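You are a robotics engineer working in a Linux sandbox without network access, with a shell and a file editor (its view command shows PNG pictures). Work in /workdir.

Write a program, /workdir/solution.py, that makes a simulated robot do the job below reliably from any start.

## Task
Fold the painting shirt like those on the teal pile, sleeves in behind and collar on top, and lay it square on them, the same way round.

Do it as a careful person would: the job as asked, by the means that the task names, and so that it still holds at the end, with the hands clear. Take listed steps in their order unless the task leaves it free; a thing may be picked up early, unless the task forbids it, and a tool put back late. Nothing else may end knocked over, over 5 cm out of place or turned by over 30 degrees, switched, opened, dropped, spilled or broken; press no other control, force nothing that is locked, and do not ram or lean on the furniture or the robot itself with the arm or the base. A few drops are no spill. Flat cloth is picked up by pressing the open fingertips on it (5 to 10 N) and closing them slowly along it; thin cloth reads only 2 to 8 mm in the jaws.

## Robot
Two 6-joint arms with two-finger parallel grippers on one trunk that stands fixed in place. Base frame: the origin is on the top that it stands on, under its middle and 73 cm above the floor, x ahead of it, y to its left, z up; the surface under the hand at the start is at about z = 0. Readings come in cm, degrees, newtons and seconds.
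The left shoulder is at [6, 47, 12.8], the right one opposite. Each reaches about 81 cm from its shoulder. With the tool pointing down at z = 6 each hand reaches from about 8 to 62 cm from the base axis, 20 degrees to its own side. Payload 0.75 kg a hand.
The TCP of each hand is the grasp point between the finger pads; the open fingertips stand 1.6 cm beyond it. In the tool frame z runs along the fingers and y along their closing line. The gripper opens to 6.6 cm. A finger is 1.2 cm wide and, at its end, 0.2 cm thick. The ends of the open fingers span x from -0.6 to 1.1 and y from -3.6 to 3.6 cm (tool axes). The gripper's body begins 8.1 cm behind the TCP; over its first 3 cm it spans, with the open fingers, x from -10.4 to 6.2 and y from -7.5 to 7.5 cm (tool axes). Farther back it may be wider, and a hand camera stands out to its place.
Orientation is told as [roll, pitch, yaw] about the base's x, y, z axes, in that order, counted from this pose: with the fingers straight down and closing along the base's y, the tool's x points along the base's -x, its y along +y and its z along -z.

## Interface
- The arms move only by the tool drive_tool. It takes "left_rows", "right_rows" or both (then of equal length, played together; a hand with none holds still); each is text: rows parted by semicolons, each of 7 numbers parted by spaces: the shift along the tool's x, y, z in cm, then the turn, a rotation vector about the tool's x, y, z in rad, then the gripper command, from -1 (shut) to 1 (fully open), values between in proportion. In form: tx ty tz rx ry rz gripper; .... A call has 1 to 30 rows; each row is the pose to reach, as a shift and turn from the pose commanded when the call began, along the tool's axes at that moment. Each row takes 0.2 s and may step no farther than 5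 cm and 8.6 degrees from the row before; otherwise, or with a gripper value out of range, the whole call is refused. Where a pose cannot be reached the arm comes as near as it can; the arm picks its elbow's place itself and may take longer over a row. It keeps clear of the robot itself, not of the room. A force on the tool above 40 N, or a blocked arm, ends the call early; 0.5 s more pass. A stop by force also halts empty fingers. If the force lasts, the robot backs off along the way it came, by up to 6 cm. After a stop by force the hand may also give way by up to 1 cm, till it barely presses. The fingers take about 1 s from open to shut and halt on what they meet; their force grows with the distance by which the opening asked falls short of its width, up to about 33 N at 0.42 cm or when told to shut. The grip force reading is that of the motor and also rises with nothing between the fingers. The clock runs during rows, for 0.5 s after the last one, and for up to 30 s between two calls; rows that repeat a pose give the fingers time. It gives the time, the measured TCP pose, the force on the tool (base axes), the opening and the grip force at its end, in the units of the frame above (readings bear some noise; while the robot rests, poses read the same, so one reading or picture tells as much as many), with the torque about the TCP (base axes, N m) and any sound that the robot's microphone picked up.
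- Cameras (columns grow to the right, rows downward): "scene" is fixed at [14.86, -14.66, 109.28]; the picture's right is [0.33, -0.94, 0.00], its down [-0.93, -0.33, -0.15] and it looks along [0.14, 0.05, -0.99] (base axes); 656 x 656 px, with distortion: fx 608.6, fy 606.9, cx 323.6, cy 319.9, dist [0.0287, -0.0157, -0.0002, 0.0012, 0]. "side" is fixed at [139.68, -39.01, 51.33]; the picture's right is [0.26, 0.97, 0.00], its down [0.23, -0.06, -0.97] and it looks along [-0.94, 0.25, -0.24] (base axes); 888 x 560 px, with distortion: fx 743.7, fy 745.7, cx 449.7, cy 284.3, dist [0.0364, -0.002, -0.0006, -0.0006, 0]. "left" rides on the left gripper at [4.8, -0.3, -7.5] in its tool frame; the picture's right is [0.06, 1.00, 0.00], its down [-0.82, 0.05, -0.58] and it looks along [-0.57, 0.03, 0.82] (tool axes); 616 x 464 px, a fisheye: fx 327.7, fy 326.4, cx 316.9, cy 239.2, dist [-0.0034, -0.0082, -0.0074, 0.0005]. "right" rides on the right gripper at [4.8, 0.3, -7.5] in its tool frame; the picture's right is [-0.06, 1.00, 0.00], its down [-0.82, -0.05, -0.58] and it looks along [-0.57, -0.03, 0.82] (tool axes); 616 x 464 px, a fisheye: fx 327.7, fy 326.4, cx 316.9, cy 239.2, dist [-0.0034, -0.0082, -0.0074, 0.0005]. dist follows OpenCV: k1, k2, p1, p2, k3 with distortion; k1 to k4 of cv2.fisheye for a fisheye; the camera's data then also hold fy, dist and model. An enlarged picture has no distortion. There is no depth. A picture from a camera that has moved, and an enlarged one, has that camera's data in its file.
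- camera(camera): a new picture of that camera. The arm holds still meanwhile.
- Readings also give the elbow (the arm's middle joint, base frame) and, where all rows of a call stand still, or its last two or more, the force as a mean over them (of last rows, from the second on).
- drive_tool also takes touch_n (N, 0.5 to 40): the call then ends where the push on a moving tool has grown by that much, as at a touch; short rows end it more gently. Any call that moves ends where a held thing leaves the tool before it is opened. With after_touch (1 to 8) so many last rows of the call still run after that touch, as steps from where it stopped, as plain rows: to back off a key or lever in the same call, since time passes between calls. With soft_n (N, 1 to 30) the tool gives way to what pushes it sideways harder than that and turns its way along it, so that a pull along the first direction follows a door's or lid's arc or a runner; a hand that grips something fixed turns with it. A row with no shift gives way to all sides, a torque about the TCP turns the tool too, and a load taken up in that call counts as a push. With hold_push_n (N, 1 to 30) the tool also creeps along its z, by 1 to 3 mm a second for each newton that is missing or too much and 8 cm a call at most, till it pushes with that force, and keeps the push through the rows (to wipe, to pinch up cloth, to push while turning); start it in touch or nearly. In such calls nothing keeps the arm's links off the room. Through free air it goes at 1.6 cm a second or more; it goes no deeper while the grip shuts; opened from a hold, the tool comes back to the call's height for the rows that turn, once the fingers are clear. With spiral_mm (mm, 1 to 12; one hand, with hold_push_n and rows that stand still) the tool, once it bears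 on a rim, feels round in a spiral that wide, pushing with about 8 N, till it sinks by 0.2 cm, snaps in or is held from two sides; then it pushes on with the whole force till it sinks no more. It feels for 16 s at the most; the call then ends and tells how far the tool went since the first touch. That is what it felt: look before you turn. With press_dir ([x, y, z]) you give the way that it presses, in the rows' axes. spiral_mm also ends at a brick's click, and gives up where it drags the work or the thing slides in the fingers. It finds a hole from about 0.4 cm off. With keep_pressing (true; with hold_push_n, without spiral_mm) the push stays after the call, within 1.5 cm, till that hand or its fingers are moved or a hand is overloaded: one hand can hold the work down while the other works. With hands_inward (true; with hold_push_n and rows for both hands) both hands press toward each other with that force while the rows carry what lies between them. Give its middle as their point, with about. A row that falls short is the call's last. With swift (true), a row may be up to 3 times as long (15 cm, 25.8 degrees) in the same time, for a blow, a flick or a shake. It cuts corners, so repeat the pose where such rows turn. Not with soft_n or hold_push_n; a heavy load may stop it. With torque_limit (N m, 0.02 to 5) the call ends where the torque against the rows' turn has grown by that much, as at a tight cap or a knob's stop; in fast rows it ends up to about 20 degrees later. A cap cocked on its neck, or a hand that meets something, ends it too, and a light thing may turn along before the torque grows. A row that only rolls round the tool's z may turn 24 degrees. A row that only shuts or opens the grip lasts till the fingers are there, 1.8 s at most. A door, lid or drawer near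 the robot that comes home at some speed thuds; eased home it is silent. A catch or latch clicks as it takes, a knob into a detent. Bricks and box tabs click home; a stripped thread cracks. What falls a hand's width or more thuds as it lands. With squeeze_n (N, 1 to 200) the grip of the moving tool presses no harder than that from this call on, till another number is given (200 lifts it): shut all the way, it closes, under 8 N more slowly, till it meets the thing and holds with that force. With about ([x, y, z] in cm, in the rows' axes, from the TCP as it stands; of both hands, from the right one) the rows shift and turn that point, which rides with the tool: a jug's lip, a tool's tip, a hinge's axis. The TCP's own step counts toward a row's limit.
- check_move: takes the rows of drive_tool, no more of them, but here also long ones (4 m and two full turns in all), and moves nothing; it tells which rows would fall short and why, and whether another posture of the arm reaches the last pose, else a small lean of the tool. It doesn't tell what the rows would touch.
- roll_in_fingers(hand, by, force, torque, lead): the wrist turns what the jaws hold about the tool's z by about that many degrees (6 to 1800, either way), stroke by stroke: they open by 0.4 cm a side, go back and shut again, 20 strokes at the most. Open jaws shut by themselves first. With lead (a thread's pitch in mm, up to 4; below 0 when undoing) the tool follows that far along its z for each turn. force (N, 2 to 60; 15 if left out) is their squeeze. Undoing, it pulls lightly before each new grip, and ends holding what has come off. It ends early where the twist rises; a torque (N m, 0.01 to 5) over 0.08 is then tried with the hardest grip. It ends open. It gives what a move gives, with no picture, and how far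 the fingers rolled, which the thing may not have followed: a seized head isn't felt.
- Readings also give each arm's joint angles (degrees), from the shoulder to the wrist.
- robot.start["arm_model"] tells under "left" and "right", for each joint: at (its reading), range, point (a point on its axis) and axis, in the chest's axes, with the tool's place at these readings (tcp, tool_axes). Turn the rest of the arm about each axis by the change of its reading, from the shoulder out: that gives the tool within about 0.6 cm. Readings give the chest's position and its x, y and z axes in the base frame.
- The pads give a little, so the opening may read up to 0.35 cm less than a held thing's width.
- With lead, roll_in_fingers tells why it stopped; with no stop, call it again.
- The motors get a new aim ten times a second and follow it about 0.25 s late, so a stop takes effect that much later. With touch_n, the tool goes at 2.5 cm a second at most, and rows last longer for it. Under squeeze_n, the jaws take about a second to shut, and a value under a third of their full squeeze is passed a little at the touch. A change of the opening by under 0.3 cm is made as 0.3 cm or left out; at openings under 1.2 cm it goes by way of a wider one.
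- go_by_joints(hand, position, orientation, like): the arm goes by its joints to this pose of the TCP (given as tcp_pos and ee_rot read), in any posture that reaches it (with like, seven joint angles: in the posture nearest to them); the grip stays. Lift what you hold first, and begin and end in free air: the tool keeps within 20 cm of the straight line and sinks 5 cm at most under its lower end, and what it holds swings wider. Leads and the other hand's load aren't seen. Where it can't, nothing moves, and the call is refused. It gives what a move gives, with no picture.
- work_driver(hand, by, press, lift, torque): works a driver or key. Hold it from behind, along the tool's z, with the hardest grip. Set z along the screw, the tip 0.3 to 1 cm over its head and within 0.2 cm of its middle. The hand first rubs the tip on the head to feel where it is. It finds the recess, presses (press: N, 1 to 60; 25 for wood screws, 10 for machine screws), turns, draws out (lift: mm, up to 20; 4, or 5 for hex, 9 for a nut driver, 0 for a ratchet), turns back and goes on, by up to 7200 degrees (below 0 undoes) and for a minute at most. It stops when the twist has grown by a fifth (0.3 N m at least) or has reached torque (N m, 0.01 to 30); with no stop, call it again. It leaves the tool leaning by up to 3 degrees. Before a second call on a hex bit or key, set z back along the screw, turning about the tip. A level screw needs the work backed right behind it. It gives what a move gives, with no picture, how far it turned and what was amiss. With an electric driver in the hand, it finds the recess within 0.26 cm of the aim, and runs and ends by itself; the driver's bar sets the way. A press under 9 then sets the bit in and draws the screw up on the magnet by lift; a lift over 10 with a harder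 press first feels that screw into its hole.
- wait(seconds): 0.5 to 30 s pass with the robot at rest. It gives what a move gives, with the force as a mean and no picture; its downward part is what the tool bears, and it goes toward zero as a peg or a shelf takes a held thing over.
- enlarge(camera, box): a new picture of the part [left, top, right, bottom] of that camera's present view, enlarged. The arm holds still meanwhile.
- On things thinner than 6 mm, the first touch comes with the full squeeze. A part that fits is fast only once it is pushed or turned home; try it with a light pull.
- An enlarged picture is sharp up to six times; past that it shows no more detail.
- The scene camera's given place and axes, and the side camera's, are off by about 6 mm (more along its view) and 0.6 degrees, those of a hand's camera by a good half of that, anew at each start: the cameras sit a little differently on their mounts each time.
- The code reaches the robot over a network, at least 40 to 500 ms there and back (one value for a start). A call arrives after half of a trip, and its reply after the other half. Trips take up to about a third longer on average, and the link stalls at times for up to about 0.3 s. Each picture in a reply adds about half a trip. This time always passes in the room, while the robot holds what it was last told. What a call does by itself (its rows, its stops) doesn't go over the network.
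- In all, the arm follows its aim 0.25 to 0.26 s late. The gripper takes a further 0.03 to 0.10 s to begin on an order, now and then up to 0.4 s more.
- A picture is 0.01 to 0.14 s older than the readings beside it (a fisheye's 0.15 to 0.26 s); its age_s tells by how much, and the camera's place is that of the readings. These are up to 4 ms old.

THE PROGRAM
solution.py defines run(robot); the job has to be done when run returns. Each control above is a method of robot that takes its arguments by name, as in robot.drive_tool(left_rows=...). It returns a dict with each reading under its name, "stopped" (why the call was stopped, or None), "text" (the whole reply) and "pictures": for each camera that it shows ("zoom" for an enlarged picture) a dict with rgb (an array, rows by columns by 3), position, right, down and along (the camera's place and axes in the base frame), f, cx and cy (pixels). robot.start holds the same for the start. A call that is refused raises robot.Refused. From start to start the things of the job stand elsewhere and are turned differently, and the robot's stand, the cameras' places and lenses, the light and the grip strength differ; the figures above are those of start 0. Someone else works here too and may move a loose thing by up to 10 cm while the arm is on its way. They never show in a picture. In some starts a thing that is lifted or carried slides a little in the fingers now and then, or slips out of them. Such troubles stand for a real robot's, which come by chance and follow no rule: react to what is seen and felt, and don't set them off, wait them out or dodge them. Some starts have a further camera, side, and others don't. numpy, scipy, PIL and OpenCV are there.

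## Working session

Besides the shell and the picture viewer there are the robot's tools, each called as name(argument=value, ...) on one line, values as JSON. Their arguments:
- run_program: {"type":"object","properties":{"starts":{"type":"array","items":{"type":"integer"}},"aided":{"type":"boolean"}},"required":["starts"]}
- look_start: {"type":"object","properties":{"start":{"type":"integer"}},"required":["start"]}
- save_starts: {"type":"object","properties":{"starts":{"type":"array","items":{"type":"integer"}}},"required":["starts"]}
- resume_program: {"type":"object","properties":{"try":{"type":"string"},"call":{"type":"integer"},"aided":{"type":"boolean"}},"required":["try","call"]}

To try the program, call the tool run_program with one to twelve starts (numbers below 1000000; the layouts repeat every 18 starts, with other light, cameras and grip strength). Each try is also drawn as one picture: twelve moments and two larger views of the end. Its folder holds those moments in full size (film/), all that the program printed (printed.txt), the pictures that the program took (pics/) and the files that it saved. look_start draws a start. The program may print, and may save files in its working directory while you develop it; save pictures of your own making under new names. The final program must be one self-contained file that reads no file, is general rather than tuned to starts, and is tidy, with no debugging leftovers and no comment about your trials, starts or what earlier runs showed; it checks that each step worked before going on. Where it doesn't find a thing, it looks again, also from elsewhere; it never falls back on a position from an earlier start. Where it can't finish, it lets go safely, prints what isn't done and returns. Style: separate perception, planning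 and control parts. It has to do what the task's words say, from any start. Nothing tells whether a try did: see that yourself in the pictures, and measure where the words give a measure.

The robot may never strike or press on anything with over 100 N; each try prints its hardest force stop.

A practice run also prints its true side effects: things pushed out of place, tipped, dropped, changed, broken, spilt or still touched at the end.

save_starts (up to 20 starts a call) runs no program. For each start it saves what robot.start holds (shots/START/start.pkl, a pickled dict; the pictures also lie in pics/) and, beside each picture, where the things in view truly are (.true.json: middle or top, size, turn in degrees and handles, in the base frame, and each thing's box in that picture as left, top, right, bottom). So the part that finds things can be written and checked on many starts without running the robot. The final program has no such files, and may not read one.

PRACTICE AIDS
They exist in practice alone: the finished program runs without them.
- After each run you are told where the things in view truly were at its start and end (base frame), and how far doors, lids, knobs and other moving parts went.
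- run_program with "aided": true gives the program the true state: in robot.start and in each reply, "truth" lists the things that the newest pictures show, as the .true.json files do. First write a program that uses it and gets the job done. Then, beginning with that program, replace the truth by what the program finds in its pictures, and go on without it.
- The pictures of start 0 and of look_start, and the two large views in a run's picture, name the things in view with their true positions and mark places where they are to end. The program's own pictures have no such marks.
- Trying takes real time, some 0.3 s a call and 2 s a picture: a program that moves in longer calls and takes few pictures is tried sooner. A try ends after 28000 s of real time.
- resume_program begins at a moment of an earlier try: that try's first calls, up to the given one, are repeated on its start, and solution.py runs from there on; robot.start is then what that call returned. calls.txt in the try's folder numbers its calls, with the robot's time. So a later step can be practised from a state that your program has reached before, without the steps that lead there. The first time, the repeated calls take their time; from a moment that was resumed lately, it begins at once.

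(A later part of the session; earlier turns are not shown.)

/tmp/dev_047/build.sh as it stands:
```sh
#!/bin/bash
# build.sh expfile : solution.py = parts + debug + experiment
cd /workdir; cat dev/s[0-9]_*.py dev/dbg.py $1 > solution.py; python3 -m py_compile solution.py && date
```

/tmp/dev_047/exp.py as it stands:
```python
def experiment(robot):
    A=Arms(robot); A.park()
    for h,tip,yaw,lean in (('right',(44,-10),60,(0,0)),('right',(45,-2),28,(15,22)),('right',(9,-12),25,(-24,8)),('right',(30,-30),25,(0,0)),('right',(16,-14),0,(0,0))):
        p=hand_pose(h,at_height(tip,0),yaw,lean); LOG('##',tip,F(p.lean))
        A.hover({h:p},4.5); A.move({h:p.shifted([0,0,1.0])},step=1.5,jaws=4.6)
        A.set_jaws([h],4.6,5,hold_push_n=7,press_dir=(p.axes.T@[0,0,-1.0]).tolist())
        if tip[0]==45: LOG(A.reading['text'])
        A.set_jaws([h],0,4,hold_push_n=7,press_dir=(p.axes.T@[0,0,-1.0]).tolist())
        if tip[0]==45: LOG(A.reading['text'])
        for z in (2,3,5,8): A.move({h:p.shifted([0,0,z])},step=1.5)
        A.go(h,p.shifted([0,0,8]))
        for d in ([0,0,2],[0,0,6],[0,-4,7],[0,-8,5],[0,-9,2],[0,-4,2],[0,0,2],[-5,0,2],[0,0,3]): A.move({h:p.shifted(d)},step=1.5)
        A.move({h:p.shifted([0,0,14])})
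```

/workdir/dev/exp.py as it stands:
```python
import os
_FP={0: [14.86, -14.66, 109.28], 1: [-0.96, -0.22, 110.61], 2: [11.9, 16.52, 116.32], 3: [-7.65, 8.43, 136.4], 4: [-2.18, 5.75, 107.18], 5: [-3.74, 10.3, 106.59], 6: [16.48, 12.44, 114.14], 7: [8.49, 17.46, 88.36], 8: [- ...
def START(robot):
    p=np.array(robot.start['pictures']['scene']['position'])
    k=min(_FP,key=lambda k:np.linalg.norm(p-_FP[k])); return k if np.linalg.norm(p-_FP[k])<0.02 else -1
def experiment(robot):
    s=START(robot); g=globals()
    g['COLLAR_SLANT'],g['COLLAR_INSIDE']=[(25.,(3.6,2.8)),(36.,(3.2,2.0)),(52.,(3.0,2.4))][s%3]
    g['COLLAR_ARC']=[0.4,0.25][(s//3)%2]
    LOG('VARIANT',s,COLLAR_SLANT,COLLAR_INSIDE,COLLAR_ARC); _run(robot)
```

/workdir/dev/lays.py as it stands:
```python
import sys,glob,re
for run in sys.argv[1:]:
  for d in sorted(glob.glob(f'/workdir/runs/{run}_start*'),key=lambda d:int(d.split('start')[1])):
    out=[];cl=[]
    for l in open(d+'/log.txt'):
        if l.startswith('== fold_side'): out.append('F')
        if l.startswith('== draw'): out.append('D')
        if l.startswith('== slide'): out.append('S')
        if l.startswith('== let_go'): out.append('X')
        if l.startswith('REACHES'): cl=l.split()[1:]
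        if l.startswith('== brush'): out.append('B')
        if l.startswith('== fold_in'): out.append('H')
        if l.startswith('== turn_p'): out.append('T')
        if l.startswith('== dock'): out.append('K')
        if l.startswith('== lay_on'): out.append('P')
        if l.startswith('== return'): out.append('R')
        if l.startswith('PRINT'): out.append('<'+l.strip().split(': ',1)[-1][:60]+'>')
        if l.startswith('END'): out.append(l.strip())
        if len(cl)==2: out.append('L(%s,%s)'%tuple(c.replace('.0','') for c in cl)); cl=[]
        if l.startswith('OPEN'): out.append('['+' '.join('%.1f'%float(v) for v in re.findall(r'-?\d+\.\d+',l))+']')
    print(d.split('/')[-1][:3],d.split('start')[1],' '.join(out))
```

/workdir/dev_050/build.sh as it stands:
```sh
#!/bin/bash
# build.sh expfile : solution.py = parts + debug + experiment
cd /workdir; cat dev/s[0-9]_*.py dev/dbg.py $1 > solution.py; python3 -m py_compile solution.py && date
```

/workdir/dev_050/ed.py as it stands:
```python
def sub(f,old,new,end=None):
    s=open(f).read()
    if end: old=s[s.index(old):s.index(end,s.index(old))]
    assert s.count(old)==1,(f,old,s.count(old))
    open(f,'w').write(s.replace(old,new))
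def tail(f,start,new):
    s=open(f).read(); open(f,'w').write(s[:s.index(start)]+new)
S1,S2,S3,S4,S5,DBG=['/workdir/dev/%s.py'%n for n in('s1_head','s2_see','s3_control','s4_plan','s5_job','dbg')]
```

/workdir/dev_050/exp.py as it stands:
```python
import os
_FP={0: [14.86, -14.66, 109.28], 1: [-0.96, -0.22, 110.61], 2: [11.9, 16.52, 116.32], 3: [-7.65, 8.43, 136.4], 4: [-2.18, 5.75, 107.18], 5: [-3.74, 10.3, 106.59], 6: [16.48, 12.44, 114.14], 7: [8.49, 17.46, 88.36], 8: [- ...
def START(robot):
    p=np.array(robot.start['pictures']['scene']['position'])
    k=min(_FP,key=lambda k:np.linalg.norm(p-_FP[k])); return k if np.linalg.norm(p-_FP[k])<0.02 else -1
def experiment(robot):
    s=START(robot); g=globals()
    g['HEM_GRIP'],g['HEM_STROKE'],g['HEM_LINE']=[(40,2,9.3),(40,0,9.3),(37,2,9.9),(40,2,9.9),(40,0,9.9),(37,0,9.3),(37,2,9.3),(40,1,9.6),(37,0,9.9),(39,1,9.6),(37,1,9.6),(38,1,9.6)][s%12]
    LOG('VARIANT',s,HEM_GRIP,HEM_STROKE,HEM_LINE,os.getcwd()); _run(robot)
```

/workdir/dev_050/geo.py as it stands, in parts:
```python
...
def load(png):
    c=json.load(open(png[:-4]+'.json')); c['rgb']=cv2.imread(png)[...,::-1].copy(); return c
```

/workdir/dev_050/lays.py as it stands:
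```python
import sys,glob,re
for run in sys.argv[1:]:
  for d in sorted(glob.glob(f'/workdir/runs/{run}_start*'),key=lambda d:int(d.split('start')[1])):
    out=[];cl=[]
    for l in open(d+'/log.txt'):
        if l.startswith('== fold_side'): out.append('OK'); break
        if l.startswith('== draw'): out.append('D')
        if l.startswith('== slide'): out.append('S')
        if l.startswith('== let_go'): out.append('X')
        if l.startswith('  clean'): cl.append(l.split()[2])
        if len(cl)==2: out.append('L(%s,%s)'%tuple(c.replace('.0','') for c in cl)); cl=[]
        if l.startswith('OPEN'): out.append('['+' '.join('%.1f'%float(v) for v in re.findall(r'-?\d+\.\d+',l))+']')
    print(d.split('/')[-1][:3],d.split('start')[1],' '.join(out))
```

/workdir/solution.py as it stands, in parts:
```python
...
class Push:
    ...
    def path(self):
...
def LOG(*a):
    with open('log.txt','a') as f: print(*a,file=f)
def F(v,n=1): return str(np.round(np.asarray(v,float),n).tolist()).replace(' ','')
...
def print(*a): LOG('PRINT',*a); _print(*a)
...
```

```bash
cd /workdir/dev && python3 - <<'E'
from ed import *
sub(DBG,"""    with open('log.txt','a') as f: print(*a,file=f)""","""    with open('log.txt','a') as f: f.write(' '.join(map(str,a))+'\\n')""")
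E
cat > smoke.py <<'E'
"""smoke.py [start]: runs solution.py against a kinematic mock that always shows the start pictures"""
import sys,os,pickle,runpy,numpy as np,copy
from scipy.spatial.transform import Rotation as R
s=sys.argv[1] if len(sys.argv)>1 else '4'
os.makedirs('/tmp/smoke',exist_ok=True); os.chdir('/tmp/smoke'); os.system('rm -f /tmp/smoke/*')
D=np.diag([-1.,1,-1])
class Robot:
    class Refused(Exception): pass
    def __init__(s,st): s.start=st; s.st=copy.copy(st); s.n=0
    def _r(s):
        s.n+=1
        if s.n>int(os.environ.get('N',45)): raise KeyboardInterrupt
        s.st['time']=s.st.get('time',0)+1; s.st['stopped']=None; s.st['text']=''; return copy.copy(s.st)
    def camera(s,camera): return {'pictures':{camera:s.start['pictures'][camera]}}
    def wait(s,seconds): return s._r()
    def go_by_joints(s,hand,position,orientation,like=None):
        s.st[hand+'_tcp_pos']=np.array(position); s.st[hand+'_ee_rot']=np.array(orientation); return s._r()
    def drive_tool(s,**k):
        for h in('left','right'):
            if h+'_rows' in k:
                r=np.array([[float(v) for v in row.split()] for row in k[h+'_rows'].split(';')]); A=R.from_euler('xyz',s.st[h+'_ee_rot'],degrees=True).as_matrix()@D
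                d=np.diff(np.vstack([np.zeros(7),r]),axis=0); assert np.linalg.norm(d[:,:3],axis=1).max()<=5 and len(r)<=30 and np.abs(r[:,6]).max()<=1
                s.st[h+'_tcp_pos']=s.st[h+'_tcp_pos']+A@r[-1,:3]; s.st[h+'_ee_rot']=R.from_matrix(A@R.from_rotvec(r[-1,3:6]).as_matrix()@D).as_euler('xyz',degrees=True); s.st[h+'_opening']=max((r[-1,6]+1)*3.3,0.35)
        return s._r()
runpy.run_path('/workdir/solution.py')['run'](Robot(pickle.load(open(f'/workdir/shots/{s}/start.pkl','rb'))))
if os.path.exists('log.txt'): os.system("grep -v 'drive #' log.txt | cut -c1-150 | tail -%s"%os.environ.get('T',8))
E
cd .. && dev/build.sh dev/exp.py && T=30 python3 dev/smoke.py
```

```text
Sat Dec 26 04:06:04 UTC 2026
    return self.arms.pinch(pinches, least)
           ~~~~~~~~~~~~~~~^^^^^^^^^^^^^^^^
  File "/workdir/solution.py", line 1721, in w
    r=f(*a,**k); fn(r,*a,**k); return r
  File "/workdir/solution.py", line 869, in pinch
    self.move({hand: pose.shifted([0, 0, 1.0]) for hand, pose in self.settle(poses).items()}, step=1.5)
    ~~~~~~~~~^^^^^^^^^^^^^^^^^^^^^^^^^^^^^^^^^^^^^^^^^^^^^^^^^^^^^^^^^^^^^^^^^^^^^^^^^^^^^^^^^^^^^^^^^^
  File "/workdir/solution.py", line 827, in move
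    self.follow({hand: [pose] for hand, pose in poses.items()}, **options)
    ~~~~~~~~~~~^^^^^^^^^^^^^^^^^^^^^^^^^^^^^^^^^^^^^^^^^^^^^^^^^^^^^^^^^^^
  File "/workdir/solution.py", line 819, in follow
    done = self.drive({hand: [(row[hand], self.jaws[hand] if jaws is None else jaws) for row in rows]
                       for hand in paths}, **options)
  File "/workdir/solution.py", line 1721, in w
    r=f(*a,**k); fn(r,*a,**k); return r
  File "/workdir/solution.py", line 790, in drive
    self.reading = self.robot.drive_tool(**rows, **options)
                   ~~~~~~~~~~~~~~~~~~~~~^^^^^^^^^^^^^^^^^^^
  File "/workdir/solution.py", line 1798, in g
    r=f(**kw); _S['n']+=1
  File "/workdir/dev/smoke.py", line 24, in drive_tool
    return s._r()
           ~~~~^^
  File "/workdir/dev/smoke.py", line 12, in _r
    if s.n>int(os.environ.get('N',45)): raise KeyboardInterrupt
                                        ^^^^^^^^^^^^^^^^^^^^^^^
KeyboardInterrupt

PRINT EXC KeyboardInterrupt()
END #56 real 1
EXC KeyboardInterrupt()
```

run_program(starts=[0,1,2,3,4,5,6,7,8,9,10,11], aided=true)

```text
start 0: the program ran to its end; ended at 509 s after 236 calls; force stops 0; side effects: none; picture: runs/052_start0/film.png
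truly, at the start (base frame, cm): teal painting shirt middle [31.2, 23.9, 3.2], its own corners (two of the hem, then the upper outer ends) [[23.6, 21.7, 0.1], [30.5, 24.1, 0.1], [38.2, 15.3, 0.1], [24.2, 30.2, 0.1]], the middle of its top edge [39.9, 23.5, 0.5], 20% lying open; folded teal shirt middle [34.0, 47.7, 3.1], turned 104.0 degrees; folded teal shirt middle [33.0, 46.5, 1.0], turned 101.0 degrees
truly, at the end (base frame, cm): teal painting shirt middle [25.3, 0.8, 0.6], its own corners (two of the hem, then the upper outer ends) [[48.3, 15.9, 0.2], [46.4, -15.7, 1.3], [13.0, -21.2, 1.5], [16.0, 21.2, 0.1]], the middle of its top edge [10.8, 1.8, 0.2], 87% lying open; folded teal shirt middle [33.0, 46.5, 1.0], turned 101.0 degrees; folded teal shirt middle [34.0, 47.7, 3.1], turned 104.0 degrees
Folding anew: the first side isn't folded well: askew
EXC KeyboardInterrupt()

start 1: the program ran to its end; ended at 511 s after 313 calls; force stops 3, the hardest at 47 N; side effects: smock is still touched; picture: runs/052_start1/film.png
truly, at the start (base frame, cm): teal painting shirt middle [30.0, 26.1, 3.2], its own corners (two of the hem, then the upper outer ends) [[22.1, 25.6, 0.1], [29.3, 26.5, 0.1], [35.0, 16.3, 0.1], [24.4, 33.8, 0.1]], the middle of its top edge [38.4, 23.9, 0.5], 20% lying open; folded teal shirt middle [30.8, 48.1, 3.1], turned 82.0 degrees; folded teal shirt middle [29.8, 48.5, 1.0], turned 79.0 degrees
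truly, at the end (base frame, cm): teal painting shirt middle [25.5, 2.5, 0.7], its own corners (two of the hem, then the upper outer ends) [[47.5, 3.4, 1.4], [47.4, 1.0, 1.5], [13.9, 8.1, 1.7], [14.3, -3.1, 1.3]], the middle of its top edge [6.1, 2.5, 0.2], 47% lying open
Spreading anew: stopped in row 21 (left hand): the force on the tool passed its limit at 42 N (the readings are from after the stop) (hand on the other arm); the commanded pose is now the measured one
Folding anew: stopped in row 2 (left hand): the force on the tool passed its limit at 47 N (the readings are from after the stop); the commanded pose is now the measured one
Spreading anew: the jaws took too little cloth
Spreading anew: the jaws took too little cloth
Spreading anew: the jaws took too little cloth
Spreading anew: the jaws took too little cloth
EXC KeyboardInterrupt()

start 2: the program ran to its end; ended at 492 s after 270 calls; force stops 0; side effects: smock pile was pushed out of place; picture: runs/052_start2/film.png
truly, at the start (base frame, cm): teal painting shirt middle [16.0, 6.2, 3.2], its own corners (two of the hem, then the upper outer ends) [[8.3, 4.5, 0.1], [15.3, 6.4, 0.1], [22.5, -2.8, 0.1], [9.4, 12.9, 0.1]], the middle of its top edge [24.7, 5.3, 0.5], 20% lying open; folded teal shirt middle [31.0, 43.1, 3.1], turned 78.0 degrees; folded teal shirt middle [30.0, 43.3, 1.0], turned 75.0 degrees
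truly, at the end (base frame, cm): teal painting shirt middle [30.3, 40.2, 5.5], its own corners (two of the hem, then the upper outer ends) [[20.9, 38.0, 4.9], [20.4, 41.7, 4.7], [28.5, 38.5, 4.7], [30.7, 38.9, 5.5]], the middle of its top edge [20.0, 40.2, 5.2], 25% lying open; folded teal shirt middle [32.6, 41.2, 3.1], turned 86.0 degrees; folded teal shirt middle [35.1, 40.7, 1.0], turned 87.0 degrees

start 3: the program ran to its end; ended at 512 s after 291 calls; force stops 0; side effects: none; picture: runs/052_start3/film.png
truly, at the start (base frame, cm): teal painting shirt middle [25.5, 18.0, 3.2], its own corners (two of the hem, then the upper outer ends) [[17.6, 19.1, 0.1], [24.9, 18.4, 0.1], [28.4, 7.3, 0.1], [21.6, 26.6, 0.1]], the middle of its top edge [33.2, 14.1, 0.5], 21% lying open; folded teal shirt middle [39.3, 34.9, 3.1], turned 84.0 degrees; folded teal shirt middle [38.3, 35.2, 1.0], turned 81.0 degrees
truly, at the end (base frame, cm): teal painting shirt middle [38.1, 33.6, 5.2], its own corners (two of the hem, then the upper outer ends) [[27.2, 32.4, 4.8], [27.2, 36.3, 4.6], [35.7, 28.9, 5.1], [36.2, 39.1, 5.5]], the middle of its top edge [28.3, 32.7, 5.1], 25% lying open; folded teal shirt middle [39.7, 33.9, 3.1], turned 86.0 degrees; folded teal shirt middle [37.7, 33.5, 1.0], turned 87.0 degrees

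start 4: the program ran to its end; ended at 402 s after 245 calls; force stops 1, the hardest at 40 N; side effects: smock pile was pushed out of place; picture: runs/052_start4/film.png
truly, at the start (base frame, cm): teal painting shirt middle [21.5, 17.4, 3.2], its own corners (two of the hem, then the upper outer ends) [[13.6, 17.7, 0.1], [20.9, 17.8, 0.1], [25.4, 7.1, 0.1], [16.8, 25.6, 0.1]], the middle of its top edge [29.6, 14.3, 0.5], 20% lying open; folded teal shirt middle [31.0, 38.4, 3.1], turned 88.0 degrees; folded teal shirt middle [30.0, 38.3, 1.0], turned 85.0 degrees
truly, at the end (base frame, cm): teal painting shirt middle [14.0, -12.9, 1.3], its own corners (two of the hem, then the upper outer ends) [[5.8, -18.1, 1.5], [4.2, -15.8, 0.9], [14.9, -15.6, 1.1], [9.2, -9.9, 1.3]], the middle of its top edge [8.6, -16.7, 1.8], 25% lying open; folded teal shirt middle [39.2, 3.6, 3.1], turned 128.0 degrees; folded teal shirt middle [38.1, 4.1, 1.0], turned 123.0 degrees
Spreading anew: stopped in row 4 (right hand): the held thing left the tool; the commanded pose is now the measured one
Pushing anew: stopped in row 22 (left hand): the force on the tool passed its limit at 40 N (the readings are from after the stop); the commanded pose is now the measured one
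EXC Setback('it found no way there; nothing moved')

start 5: the program ran to its end; ended at 978 s after 629 calls; force stops 1, the hardest at 45 N; side effects: smock is still touched; picture: runs/052_start5/film.png
truly, at the start (base frame, cm): teal painting shirt middle [32.0, 9.0, 3.2], its own corners (two of the hem, then the upper outer ends) [[24.1, 8.9, 0.1], [31.4, 9.4, 0.1], [36.6, -1.0, 0.1], [26.8, 16.9, 0.1]], the middle of its top edge [40.3, 6.4, 0.5], 20% lying open; folded teal shirt middle [28.5, 34.7, 3.1], turned 80.0 degrees; folded teal shirt middle [27.5, 35.0, 1.0], turned 77.0 degrees
truly, at the end (base frame, cm): teal painting shirt middle [44.5, 0.3, 28.2], its own corners (two of the hem, then the upper outer ends) [[48.2, 9.7, 41.6], [43.7, -18.0, 46.1], [45.2, -16.9, 11.0], [39.0, 12.7, 18.8]], the middle of its top edge [44.3, 7.3, 10.4], 14% lying open
Folding anew: the first side isn't folded well: off the line
Spreading anew: the way is out of reach
Spreading anew: the way is out of reach
Spreading anew: the way is out of reach
Spreading anew: the way is out of reach
Spreading anew: the way is out of reach
Spreading anew: the way is out of reach
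Spreading anew: the way is out of reach
Spreading anew: the way is out of reach
Spreading anew: the way is out of reach
Spreading anew: the way is out of reach
Spreading anew: the way is out of reach
Spreading anew: the way is out of reach
Folding anew: the shirt doesn't lie open
Spreading anew: the way is out of reach
Spreading anew: the way is out of reach
Spreading anew: the way is out of reach
Spreading anew: the way is out of reach
Spreading anew: the way is out of reach
Spreading anew: the way is out of reach
Spreading anew: the way is out of reach
Spreading anew: the way is out of reach
Spreading anew: the way is out of reach
Spreading anew: the way is out of reach
Spreading anew: the jaws took too little cloth
Folding anew: the shirt doesn't lie open
Spreading anew: the right hand can't reach [6.4 6.8 0. ]
EXC KeyboardInterrupt()

start 6: the program ran to its end; ended at 639 s after 352 calls; force stops 2, the hardest at 40 N; side effects: smock is still touched; picture: runs/052_start6/film.png
truly, at the start (base frame, cm): teal painting shirt middle [27.3, 27.1, 3.2], its own corners (two of the hem, then the upper outer ends) [[19.9, 29.9, 0.1], [26.9, 27.7, 0.1], [27.9, 16.1, 0.1], [25.4, 36.4, 0.1]], the middle of its top edge [34.1, 21.7, 0.5], 20% lying open; folded teal shirt middle [41.0, 52.1, 3.1], turned 99.0 degrees; folded teal shirt middle [39.9, 51.0, 1.0], turned 96.0 degrees
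truly, at the end (base frame, cm): teal painting shirt middle [27.3, 3.1, 0.6], its own corners (two of the hem, then the upper outer ends) [[48.7, 19.8, 0.2], [49.6, -6.6, 2.7], [20.9, -13.5, 0.1], [21.6, 8.7, 2.0]], the middle of its top edge [8.2, 0.5, 1.0], 76% lying open
Folding anew: the first side isn't folded well: askew
Folding anew: the sides aren't folded well: width
EXC KeyboardInterrupt()

start 7: the program ran to its end; ended at 588 s after 329 calls; force stops 0; side effects: smock is still touched; picture: runs/052_start7/film.png
truly, at the start (base frame, cm): teal painting shirt middle [34.7, 10.2, 3.2], its own corners (two of the hem, then the upper outer ends) [[27.2, 13.0, 0.1], [34.2, 10.8, 0.1], [35.2, -0.8, 0.1], [32.8, 19.5, 0.1]], the middle of its top edge [41.4, 4.7, 0.5], 20% lying open; folded teal shirt middle [32.5, 35.8, 3.1], turned 82.0 degrees; folded teal shirt middle [31.5, 36.2, 1.0], turned 79.0 degrees
truly, at the end (base frame, cm): teal painting shirt middle [34.9, -8.3, 1.3], its own corners (two of the hem, then the upper outer ends) [[19.3, 6.5, 5.6], [47.0, 11.1, 0.2], [50.5, -19.2, 0.1], [22.6, -8.9, 0.8]], the middle of its top edge [39.0, -13.2, 0.2], 63% lying open; folded teal shirt middle [31.5, 36.2, 1.0], turned 79.0 degrees; folded teal shirt middle [32.5, 35.8, 3.1], turned 82.0 degrees
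Spreading anew: stopped in row 7 (right hand): the held thing left the tool; the commanded pose is now the measured one
Folding anew: the shirt doesn't lie open
Spreading anew: the left hand can't reach [ 30.5 -17.6   0. ]
Spreading anew: the right hand can't reach [44.1  9.9  0. ]
Spreading anew: the left hand can't reach [ 30.3 -17.6   0. ]
Spreading anew: the left hand can't reach [ 31.8 -17.6   0. ]
EXC KeyboardInterrupt()

start 8: the program ran to its end; ended at 555 s after 325 calls; force stops 3, the hardest at 48 N; side effects: smock is still touched; picture: runs/052_start8/film.png
truly, at the start (base frame, cm): teal painting shirt middle [22.6, 19.9, 3.2], its own corners (two of the hem, then the upper outer ends) [[14.7, 19.4, 0.1], [21.9, 20.3, 0.1], [27.7, 10.2, 0.1], [17.0, 27.5, 0.1]], the middle of its top edge [31.0, 17.8, 0.5], 20% lying open; folded teal shirt middle [38.3, 40.7, 3.1], turned 94.0 degrees; folded teal shirt middle [37.1, 40.1, 1.0], turned 91.0 degrees
truly, at the end (base frame, cm): teal painting shirt middle [27.7, -56.8, 1.1], its own corners (two of the hem, then the upper outer ends) [[31.5, -70.0, 0.6], [21.3, -75.6, 0.2], [31.9, -51.5, 1.5], [26.4, -46.5, 1.7]], the middle of its top edge [31.2, -40.3, 0.2], 40% lying open; folded teal shirt middle [38.3, 40.7, 3.1], turned 94.0 degrees; folded teal shirt middle [37.1, 40.1, 1.0], turned 91.0 degrees; mould base middle [6.7, -58.5, -27.8], turned 90.0 degrees
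Folding anew: the sides aren't folded well: width
Folding anew: the sides aren't folded well: width
EXC KeyboardInterrupt()

start 9: the program ran to its end; ended at 389 s after 205 calls; force stops 1, the hardest at 40 N; side effects: smock pile was pushed out of place; picture: runs/052_start9/film.png
truly, at the start (base frame, cm): teal painting shirt middle [27.6, 25.2, 3.2], its own corners (two of the hem, then the upper outer ends) [[19.8, 23.6, 0.1], [26.8, 25.4, 0.1], [33.9, 16.1, 0.1], [21.0, 32.0, 0.1]], the middle of its top edge [36.2, 24.1, 0.5], 20% lying open; folded teal shirt middle [38.9, 50.9, 3.1], turned 66.0 degrees; folded teal shirt middle [38.0, 50.5, 1.0], turned 63.0 degrees
truly, at the end (base frame, cm): teal painting shirt middle [15.3, -12.9, 1.3], its own corners (two of the hem, then the upper outer ends) [[8.1, -19.2, 1.0], [6.4, -16.8, 1.1], [17.4, -13.7, 1.2], [9.8, -11.0, 1.3]], the middle of its top edge [8.3, -18.4, 1.3], 25% lying open; folded teal shirt middle [38.7, 3.2, 3.1], turned 121.0 degrees; folded teal shirt middle [38.0, 3.3, 1.0], turned 121.0 degrees
Spreading anew: stopped in row 3 (left hand): the force on the tool passed its limit at 40 N (the readings are from after the stop); the commanded pose is now the measured one
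EXC Setback('it found no way there; nothing moved')

start 10: the program ran to its end; ended at 505 s after 316 calls; force stops 0; side effects: none; picture: runs/052_start10/film.png
truly, at the start (base frame, cm): teal painting shirt middle [19.6, 10.9, 3.2], its own corners (two of the hem, then the upper outer ends) [[12.2, 13.8, 0.1], [19.1, 11.5, 0.1], [19.9, -0.1, 0.1], [17.8, 20.2, 0.1]], the middle of its top edge [26.2, 5.4, 0.5], 21% lying open; folded teal shirt middle [32.5, 46.0, 3.1], turned 92.0 degrees; folded teal shirt middle [31.5, 45.6, 1.0], turned 89.0 degrees
truly, at the end (base frame, cm): teal painting shirt middle [24.7, -52.9, 1.0], its own corners (two of the hem, then the upper outer ends) [[25.8, -74.4, 2.3], [21.3, -72.5, 0.2], [29.0, -47.8, 2.5], [20.2, -43.6, 1.1]], the middle of its top edge [27.0, -33.8, 0.2], 44% lying open; folded teal shirt middle [32.5, 46.0, 3.1], turned 92.0 degrees; folded teal shirt middle [31.5, 45.6, 1.0], turned 89.0 degrees
Folding anew: the sides aren't folded well: width
Spreading anew: the right hand can't reach [ 16.4 -48.    0. ]
Spreading anew: the right hand can't reach [ 16.4 -48.    0. ]
Spreading anew: the right hand can't reach [ 16.6 -48.    0. ]
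Spreading anew: the right hand can't reach [ 16.5 -48.    0. ]
Spreading anew: the right hand can't reach [ 16.4 -48.    0. ]
Spreading anew: the right hand can't reach [ 16.6 -48.    0. ]
Spreading anew: the right hand can't reach [ 16.4 -48.    0. ]
Spreading anew: the right hand can't reach [ 16.5 -48.    0. ]
Folding anew: the shirt doesn't lie open
Spreading anew: the right hand can't reach [ 16.6 -48.    0. ]
Spreading anew: the right hand can't reach [ 16.6 -48.    0. ]
Spreading anew: the right hand can't reach [ 16.5 -48.    0. ]
Spreading anew: the right hand can't reach [ 16.5 -48.    0. ]
Spreading anew: the right hand can't reach [ 16.5 -48.    0. ]
Spreading anew: the right hand can't reach [ 16.6 -48.    0. ]
Spreading anew: the right hand can't reach [ 16.5 -48.    0. ]
Spreading anew: the right hand can't reach [ 16.6 -48.    0. ]
Spreading anew: the right hand can't reach [ 16.4 -48.    0. ]
Spreading anew: the right hand can't reach [ 16.5 -48.    0. ]
Spreading anew: the right hand can't reach [ 16.6 -48.    0. ]
Spreading anew: the right hand can't reach [ 16.5 -48.    0. ]
Folding anew: the shirt doesn't lie open
Spreading anew: the right hand can't reach [ 16.5 -48.    0. ]
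Spreading anew: the right hand can't reach [ 16.4 -48.    0. ]
Spreading anew: the right hand can't reach [ 16.4 -48.    0. ]
Spreading anew: the right hand can't reach [ 16.4 -48.    0. ]
Spreading anew: the right hand can't reach [ 16.6 -48.    0. ]
Spreading anew: the right hand can't reach [ 16.5 -48.    0. ]
Spreading anew: the right hand can't reach [ 16.6 -48.    0. ]
Spreading anew: the right hand can't reach [ 16.4 -48.    0. ]
Spreading anew: the right hand can't reach [ 16.4 -47.9   0. ]
Spreading anew: the right hand can't reach [ 16.5 -47.9   0. ]
Spreading anew: the right hand can't reach [ 16.6 -48.    0. ]
Spreading anew: the right hand can't reach [ 16.4 -48.    0. ]
Folding anew: the shirt doesn't lie open
EXC Setback("the flower isn't on top")

start 11: the program ran to its end; ended at 647 s after 307 calls; force stops 0; side effects: smock is still touched; picture: runs/052_start11/film.png
truly, at the start (base frame, cm): teal painting shirt middle [23.2, 17.7, 3.2], its own corners (two of the hem, then the upper outer ends) [[15.4, 19.3, 0.1], [22.7, 18.2, 0.1], [25.5, 6.9, 0.1], [19.8, 26.6, 0.1]], the middle of its top edge [30.8, 13.4, 0.5], 20% lying open; folded teal shirt middle [32.1, 39.4, 3.1], turned 110.0 degrees; folded teal shirt middle [31.2, 38.5, 1.0], turned 107.0 degrees
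truly, at the end (base frame, cm): teal painting shirt middle [25.5, -2.6, 0.6], its own corners (two of the hem, then the upper outer ends) [[48.1, 12.6, 1.3], [46.7, -18.9, 0.3], [15.7, -22.3, 0.1], [16.4, 17.5, 0.1]], the middle of its top edge [10.0, -3.3, 0.2], 87% lying open; folded teal shirt middle [31.2, 38.5, 1.0], turned 107.0 degrees; folded teal shirt middle [32.1, 39.4, 3.1], turned 110.0 degrees
Folding anew: the shirt doesn't lie open
EXC KeyboardInterrupt()
```

```bash
cd /workdir && python3 dev/lays.py 052 | cut -c1-420; for s in 0 1 2 3 4 5 6 7 8 9 10 11; do echo "# $s"; grep -h "VARIANT\|^SIDE\|^STRIP\|^PACKET" runs/052_start$s/log.txt | cut -c1-190 | head -7; done
```

```text
052 0 D L(14,17) [0.3 0.1 0.7 0.0] F S F S <the first side isn't folded well: askew> X L(8.5,17) [2.0 1.2 1.4 0.0] S [1.9 1.2 1.2 0.0] B [4.5 1.3 6.7 0.0] L(13.5,17) [0.7 0.6 2.1 0.0] L(17,17) [1.1 0.7 3.2 0.0] L(17,17) [0.3 0.3 1.7 0.0] L(17,17) [0.2 0.3 1.6 0.0] L(17,17) [0.9 0.2 2.0 0.0] L(17,17) <PRINT EXC KeyboardInterrupt()> END #236 real 2707
052 1 D L(17,17) [7.0 0.7 7.6 0.1] S [4.1 0.6 8.4 0.0] B L(17,8) <stopped in row 21 (left hand): the force on the tool passed > X L(17,8.5) [3.2 1.1 3.9 0.0] S [2.0 1.0 2.4 0.0] L(17,15) [0.0 0.5 2.7 0.0] L(17,16) [0.1 0.5 0.0 0.0] F S F S H <stopped in row 2 (left hand): the force on the tool passed i> X D <the jaws took too little cloth> X D <the jaws took too little cloth> X D <the jaws took too little cloth> X D 
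052 2 D L(14,17) [0.0 0.6 0.5 0.0] F S F S H T K P R END #270 real 2248
052 3 D L(7.5,17) [8.1 0.4 5.3 0.0] L(17,17) [0.4 0.4 1.8 0.0] L(17,17) [0.1 0.3 1.8 0.0] L(17,17) [0.0 0.4 0.2 0.0] F S F S H T K P R END #291 real 2495
052 4 D L(7.5,17) <stopped in row 4 (right hand): the held thing left the tool;> X D L(8.5,17) [7.2 0.8 4.1 0.0] L(17,15.5) [0.0 0.7 0.3 0.0] F S F S H X H T K <stopped in row 22 (left hand): the force on the tool passed > X P <PRINT EXC Setback('it found no way there; nothing moved')> END #244 real 2220
052 5 D L(13.5,17) [0.0 0.5 1.2 0.0] L(17,17) [0.1 0.3 0.3 0.0] F S F <the first side isn't folded well: off the line> X L(8,17) <the way is out of reach> X L(8,17) <the way is out of reach> X L(8.5,17) <the way is out of reach> X L(8,17) <the way is out of reach> X L(8,17) <the way is out of reach> X L(8,17) <the way is out of reach> X L(8,17) <the way is out of reach> X L(8,17) <the way is out of reach> X L(8,17) <
052 6 D L(10,17) [3.6 0.5 2.9 0.0] L(17,16.5) [0.0 0.5 0.1 0.0] F S F <the first side isn't folded well: askew> X L(10.5,17) [1.4 1.4 1.4 0.0] S [1.4 1.2 1.7 0.0] B [0.8 0.6 6.0 0.0] L(17,17) [0.0 0.3 0.1 0.0] F S F S H <the sides aren't folded well: width> X [42.9 2.4 5.2 0.0] B [36.3 2.2 6.6 0.0] S [34.8 2.1 5.6 0.0] S [33.0 2.1 5.5 0.0] L(13,9) <PRINT EXC KeyboardInterrupt()> END #352 real 2711
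052 7 D L(7.5,17) <stopped in row 7 (right hand): the held thing left the tool;> X [9.1 0.9 3.4 0.0] L(17,17) [3.6 0.7 2.1 0.0] L(17,17) [3.2 0.4 0.5 0.0] L(17,17) [2.9 0.5 1.4 0.0] L(17,17) [3.4 0.5 1.8 0.1] L(17,17) [4.4 0.5 3.4 0.1] L(17,17) [5.3 0.6 6.6 0.0] L(17,17) [5.8 0.6 6.2 0.0] L(17,17) [5.7 0.6 3.9 0.0] L(17,17) [8.5 0.5 2.2 0.1] L(17,17) <the shirt doesn't lie open> X <the left hand can't reach [ 30.5 -1
052 8 D L(16,17) [0.0 0.1 1.3 0.0] L(17,17) [0.0 0.5 0.2 0.0] F S F S H <the sides aren't folded well: width> X [44.4 2.4 5.8 0.0] B [39.0 2.2 5.7 0.0] S [37.7 2.2 5.8 0.0] S [37.4 2.3 5.8 0.0] L(9,11) [5.4 1.4 4.4 0.0] B [2.0 1.0 8.2 0.0] L(17,17) [0.0 0.3 0.9 0.0] F S F S H <the sides aren't folded well: width> X [44.6 2.5 4.3 0.0] B D D D D <PRINT EXC KeyboardInterrupt()> END #325 real 2700
052 9 D <stopped in row 3 (left hand): the force on the tool passed i> X L(16.5,17) [4.1 0.5 3.8 0.1] L(17,17) [0.0 0.4 3.2 0.0] L(17,17) [0.0 0.6 0.5 0.0] F S F S H T K P <PRINT EXC Setback('it found no way there; nothing moved')> END #204 real 1911
052 10 D D L(15,17) [0.3 0.6 3.6 0.0] L(17,17) [0.0 0.6 1.9 0.0] L(17,17) [0.1 0.8 1.8 0.0] L(17,17) [0.1 0.8 1.2 0.0] L(17,17) [0.2 0.5 0.5 0.0] F S F S H <the sides aren't folded well: width> X D D D D D <the right hand can't reach [ 16.4 -48.    0. ]> X D <the right hand can't reach [ 16.4 -48.    0. ]> X D <the right hand can't reach [ 16.6 -48.    0. ]> X D <the right hand can't reach [ 16.5 -48.    0. ]> X D <t
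052 11 D L(7.5,17) [10.2 0.6 6.3 0.0] L(17,17) [0.0 0.6 4.5 0.0] L(17,17) [0.1 0.7 4.5 0.0] L(17,17) [0.9 0.6 3.2 0.0] L(17,17) [1.9 0.6 4.6 0.0] L(17,17) [0.3 0.8 5.0 0.0] L(17,17) [0.2 0.6 3.4 0.0] S [0.0 0.7 4.1 0.0] L(17,17) [0.1 0.5 4.4 0.0] L(17,17) [0.2 0.6 3.2 0.0] L(17,17) <the shirt doesn't lie open> X [0.3 0.5 3.0 0.0] L(17,17) [0.5 0.5 2.6 0.0] L(17,17) <PRINT EXC KeyboardInterrupt()> END #307 real 2718
# 0
VARIANT 0 25.0 (3.6, 2.8) 0.4
SIDE off the line 0.92 askew 0.96 uneven 0.37 [8.2,8.1,7.6,7.5,7.1,6.4,5.0] [16.6,24.2,20.8,15.7,15.9,15.8,15.0]
SIDE off the line 0.67 askew 1.14 uneven 0.30 [8.9,8.6,8.3,8.0,7.4,6.6,5.7] [16.5,24.4,21.1,15.8,15.8,15.9,15.2]
    LOG('VARIANT',s,COLLAR_SLANT,COLLAR_INSIDE,COLLAR_ARC); _run(robot)
# 1
VARIANT 1 36.0 (3.2, 2.0) 0.4
SIDE off the line 0.49 askew 0.52 uneven 0.20 [9.1,8.7,8.1,8.0,7.7,7.8,7.7] [15.7,21.5,20.3,15.9,15.8,15.9,15.5]
SIDE off the line 0.33 askew 0.71 uneven 0.20 [9.5,9.1,8.4,8.3,8.1,7.9,7.8] [15.5,23.8,20.7,15.7,15.8,15.8,15.7]
STRIP [6.1,2.4,1.2] width 0.86 bulge 0.33 dent 0.30 length 0.23 [9.1,9.0,8.4,8.5,8.4,8.3,8.1] [9.1,9.0,8.6,8.5,8.6,8.2,7.3]
    LOG('VARIANT',s,COLLAR_SLANT,COLLAR_INSIDE,COLLAR_ARC); _run(robot)
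# 2
VARIANT 2 52.0 (3.0, 2.4) 0.4
SIDE off the line 0.47 askew 0.08 uneven 0.13 [7.9,8.2,8.1,8.2,8.3,8.1,8.2] [16.3,18.2,20.6,15.8,15.7,15.6,15.7]
SIDE off the line 0.45 askew 0.30 uneven 0.12 [7.9,7.9,7.9,8.2,8.3,8.5,8.6] [16.3,18.3,20.8,15.7,15.7,15.7,15.7]
STRIP [7.2,1.2,3.5] width 1.00 bulge 0.19 dent 0.15 length 0.33 [8.3,8.5,8.2,8.3,8.2,8.1,8.0] [8.4,8.4,8.3,8.4,8.3,8.1,7.9]
PACKET [42.1,3.4,-173.3] [19.4,16.8] flower [3.4,-0.0] length 1.60 width 0.95 sticking out 0.20 hollow 0.51 off the middle 0.02 ridges 0.35 creased flower 0.79
PACKET [42.1,3.4,-173.4] [19.4,16.8] flower [3.4,-0.0] length 1.60 width 0.95 sticking out 0.21 hollow 0.49 off the middle 0.02 ridges 0.36 creased flower 0.78
PACKET [14.8,-14.3,26.8] [20.5,17.5] flower [4.7,-0.2] length 1.09 width 0.66 sticking out 0.33 hollow 0.32 off the middle 0.11 ridges 1.26 creased flower 0.78
# 3
VARIANT 3 25.0 (3.6, 2.8) 0.25
SIDE off the line 0.36 askew 0.55 uneven 0.13 [9.0,8.9,8.5,8.4,8.3,7.9,7.5] [17.2,23.8,20.9,15.8,15.7,15.6,15.5]
SIDE off the line 0.31 askew 0.30 uneven 0.17 [9.0,8.8,8.3,8.4,8.5,8.3,8.1] [17.1,24.2,21.2,15.8,15.7,15.7,15.6]
STRIP [6.6,0.7,4.2] width 0.86 bulge 0.33 dent 0.20 length 0.37 [9.0,8.9,8.5,8.5,8.6,8.2,8.0] [9.0,8.8,8.8,8.5,8.4,8.3,7.8]
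PACKET [43.0,3.6,-176.0] [20.4,17.6] flower [5.3,-0.2] length 1.15 width 0.60 sticking out 0.24 hollow 0.21 off the middle 0.09 ridges 0.27 creased flower 0.68
PACKET [42.9,3.6,-176.1] [20.4,17.6] flower [5.3,-0.2] length 1.14 width 0.60 sticking out 0.23 hollow 0.21 off the middle 0.08 ridges 0.25 creased flower 0.68
PACKET [13.7,-11.3,20.3] [20.4,17.4] flower [6.3,-0.4] length 1.13 width 0.67 sticking out 0.20 hollow 0.14 off the middle 0.22 ridges 0.45 creased flower 0.74
# 4
VARIANT 4 36.0 (3.2, 2.0) 0.25
SIDE off the line 0.49 askew 0.39 uneven 0.20 [8.5,8.5,8.1,8.4,8.2,7.7,7.3] [17.0,20.7,20.4,15.8,15.6,15.7,15.7]
SIDE off the line 0.40 askew 0.37 uneven 0.25 [8.7,8.7,8.2,8.5,8.5,8.0,7.5] [16.9,24.4,21.3,15.8,15.5,15.8,15.7]
STRIP [6.0,0.6,3.4] width 0.64 bulge 0.19 dent 0.35 length 0.23 [9.0,8.9,8.6,9.0,8.8,8.2,7.6] [8.8,9.1,8.7,8.8,8.6,8.5,8.4]
STRIP [6.5,1.1,2.6] width 0.66 bulge 0.15 dent 0.34 length 0.03 [8.7,8.8,8.7,9.0,8.7,8.4,7.6] [8.5,9.0,8.7,8.8,8.8,8.3,8.3]
PACKET [41.5,2.7,-174.2] [19.7,17.6] flower [5.0,-1.1] length 1.45 width 0.61 sticking out 0.16 hollow 0.29 off the middle 0.57 ridges 0.26 creased flower 0.79
PACKET [41.6,2.7,-174.2] [19.7,17.5] flower [5.0,-1.1] length 1.47 width 0.61 sticking out 0.18 hollow 0.30 off the middle 0.57 ridges 0.25 creased flower 0.79
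# 5
VARIANT 5 52.0 (3.0, 2.4) 0.25
SIDE off the line 1.05 askew 0.52 uneven 0.25 [7.5,7.3,7.2,7.2,7.1,6.6,5.9] [15.3,22.1,20.5,15.7,15.7,15.8,15.5]
    LOG('VARIANT',s,COLLAR_SLANT,COLLAR_INSIDE,COLLAR_ARC); _run(robot)
# 6
VARIANT 6 25.0 (3.6, 2.8) 0.4
SIDE off the line 0.38 askew 1.36 uneven 0.27 [9.9,9.5,8.8,8.6,7.8,7.1,6.2] [17.1,22.7,20.7,15.7,15.6,15.6,15.8]
SIDE off the line 0.34 askew 0.83 uneven 0.23 [9.6,9.3,8.5,8.3,8.2,7.7,7.2] [17.1,24.4,21.1,15.9,15.7,15.5,15.5]
SIDE off the line 0.33 askew 0.77 uneven 0.23 [9.6,9.2,8.5,8.2,8.3,7.9,7.2] [16.6,24.6,21.0,15.8,15.7,15.6,15.5]
STRIP [6.5,1.7,1.0] width 1.36 bulge 0.36 dent 0.22 length 0.13 [8.5,8.3,7.9,8.0,8.2,7.8,7.2] [8.5,8.2,8.1,7.9,7.8,7.9,8.0]
    LOG('VARIANT',s,COLLAR_SLANT,COLLAR_INSIDE,COLLAR_ARC); _run(robot)
# 7
VARIANT 7 36.0 (3.2, 2.0) 0.4
    LOG('VARIANT',s,COLLAR_SLANT,COLLAR_INSIDE,COLLAR_ARC); _run(robot)
# 8
VARIANT 8 52.0 (3.0, 2.4) 0.4
SIDE off the line 0.59 askew 0.41 uneven 0.24 [8.1,8.2,8.0,8.1,8.0,7.6,6.7] [17.3,22.5,20.7,15.8,15.7,15.6,15.8]
SIDE off the line 0.38 askew 0.04 uneven 0.16 [8.2,8.3,8.1,8.5,8.4,8.2,8.0] [17.0,24.0,21.2,15.7,15.6,15.5,15.7]
STRIP [6.3,2.7,0.7] width 1.14 bulge 0.17 dent 0.23 length 0.30 [8.1,8.5,7.9,8.4,8.0,8.0,7.4] [8.4,8.3,8.3,8.1,8.2,8.0,7.8]
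SIDE off the line 0.66 askew 0.27 uneven 0.31 [8.0,7.9,7.7,8.1,7.9,7.5,6.8] [17.1,23.7,20.7,15.9,15.8,15.7,15.6]
SIDE off the line 0.52 askew 0.14 uneven 0.13 [8.2,8.1,8.0,8.1,8.0,8.1,7.7] [17.4,23.9,20.9,15.9,15.7,15.6,15.5]
STRIP [5.9,1.8,2.5] width 1.23 bulge 0.22 dent 0.17 length 0.00 [7.8,8.1,7.8,8.3,8.1,8.1,7.5] [8.4,8.1,7.9,7.9,8.2,8.2,8.2]
# 9
VARIANT 9 25.0 (3.6, 2.8) 0.25
SIDE off the line 0.25 askew 0.48 uneven 0.19 [9.5,9.1,8.5,8.5,8.2,8.5,8.4] [15.9,24.4,21.0,15.7,15.7,15.8,15.5]
SIDE off the line 0.09 askew 0.46 uneven 0.16 [9.6,9.3,9.0,8.8,8.6,8.6,8.4] [15.9,24.4,21.1,15.6,15.6,15.6,15.6]
STRIP [6.5,2.4,0.8] width 0.86 bulge 0.28 dent 0.20 length 0.23 [8.9,8.8,8.5,8.4,8.6,8.3,7.9] [9.0,8.9,8.5,8.5,8.4,8.5,8.1]
PACKET [42.5,2.8,-178.3] [20.5,17.5] flower [4.6,-0.4] length 1.07 width 0.64 sticking out 0.34 hollow 0.28 off the middle 0.18 ridges 0.15 creased flower 0.71
PACKET [42.5,2.8,-178.1] [20.5,17.5] flower [4.6,-0.4] length 1.09 width 0.64 sticking out 0.36 hollow 0.27 off the middle 0.18 ridges 0.14 creased flower 0.71
PACKET [15.3,-12.9,37.2] [20.7,17.5] flower [5.8,-0.4] length 1.00 width 0.63 sticking out 0.33 hollow 0.28 off the middle 0.22 ridges 0.69 creased flower 0.71
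# 10
VARIANT 10 36.0 (3.2, 2.0) 0.25
SIDE off the line 0.86 askew 0.51 uneven 0.28 [7.5,8.0,7.5,7.5,7.3,6.8,6.3] [16.6,21.1,19.8,15.9,15.9,15.7,15.4]
SIDE off the line 0.72 askew 0.43 uneven 0.21 [8.0,8.0,7.7,7.8,7.7,7.1,7.0] [16.4,22.7,20.6,15.7,15.8,15.9,15.5]
STRIP [7.9,2.0,-0.6] width 1.23 bulge 0.17 dent 0.47 length 0.70 [8.1,8.4,8.0,8.1,8.1,7.2,6.2] [8.1,8.3,8.2,8.1,8.1,7.5,5.7]
    LOG('VARIANT',s,COLLAR_SLANT,COLLAR_INSIDE,COLLAR_ARC); _run(robot)
# 11
VARIANT 11 52.0 (3.0, 2.4) 0.25
    LOG('VARIANT',s,COLLAR_SLANT,COLLAR_INSIDE,COLLAR_ARC); _run(robot)
```

```bash
cd /workdir && C=6 S=0.5 python3 dev/b.py 052 fold_in_half 0 && cp dev/m1.png dev/m2.png && B=22,60,-20,24 C=4 S=1.0 python3 dev/b.py 052 turn_packet 0
```

```text
(no output)
```

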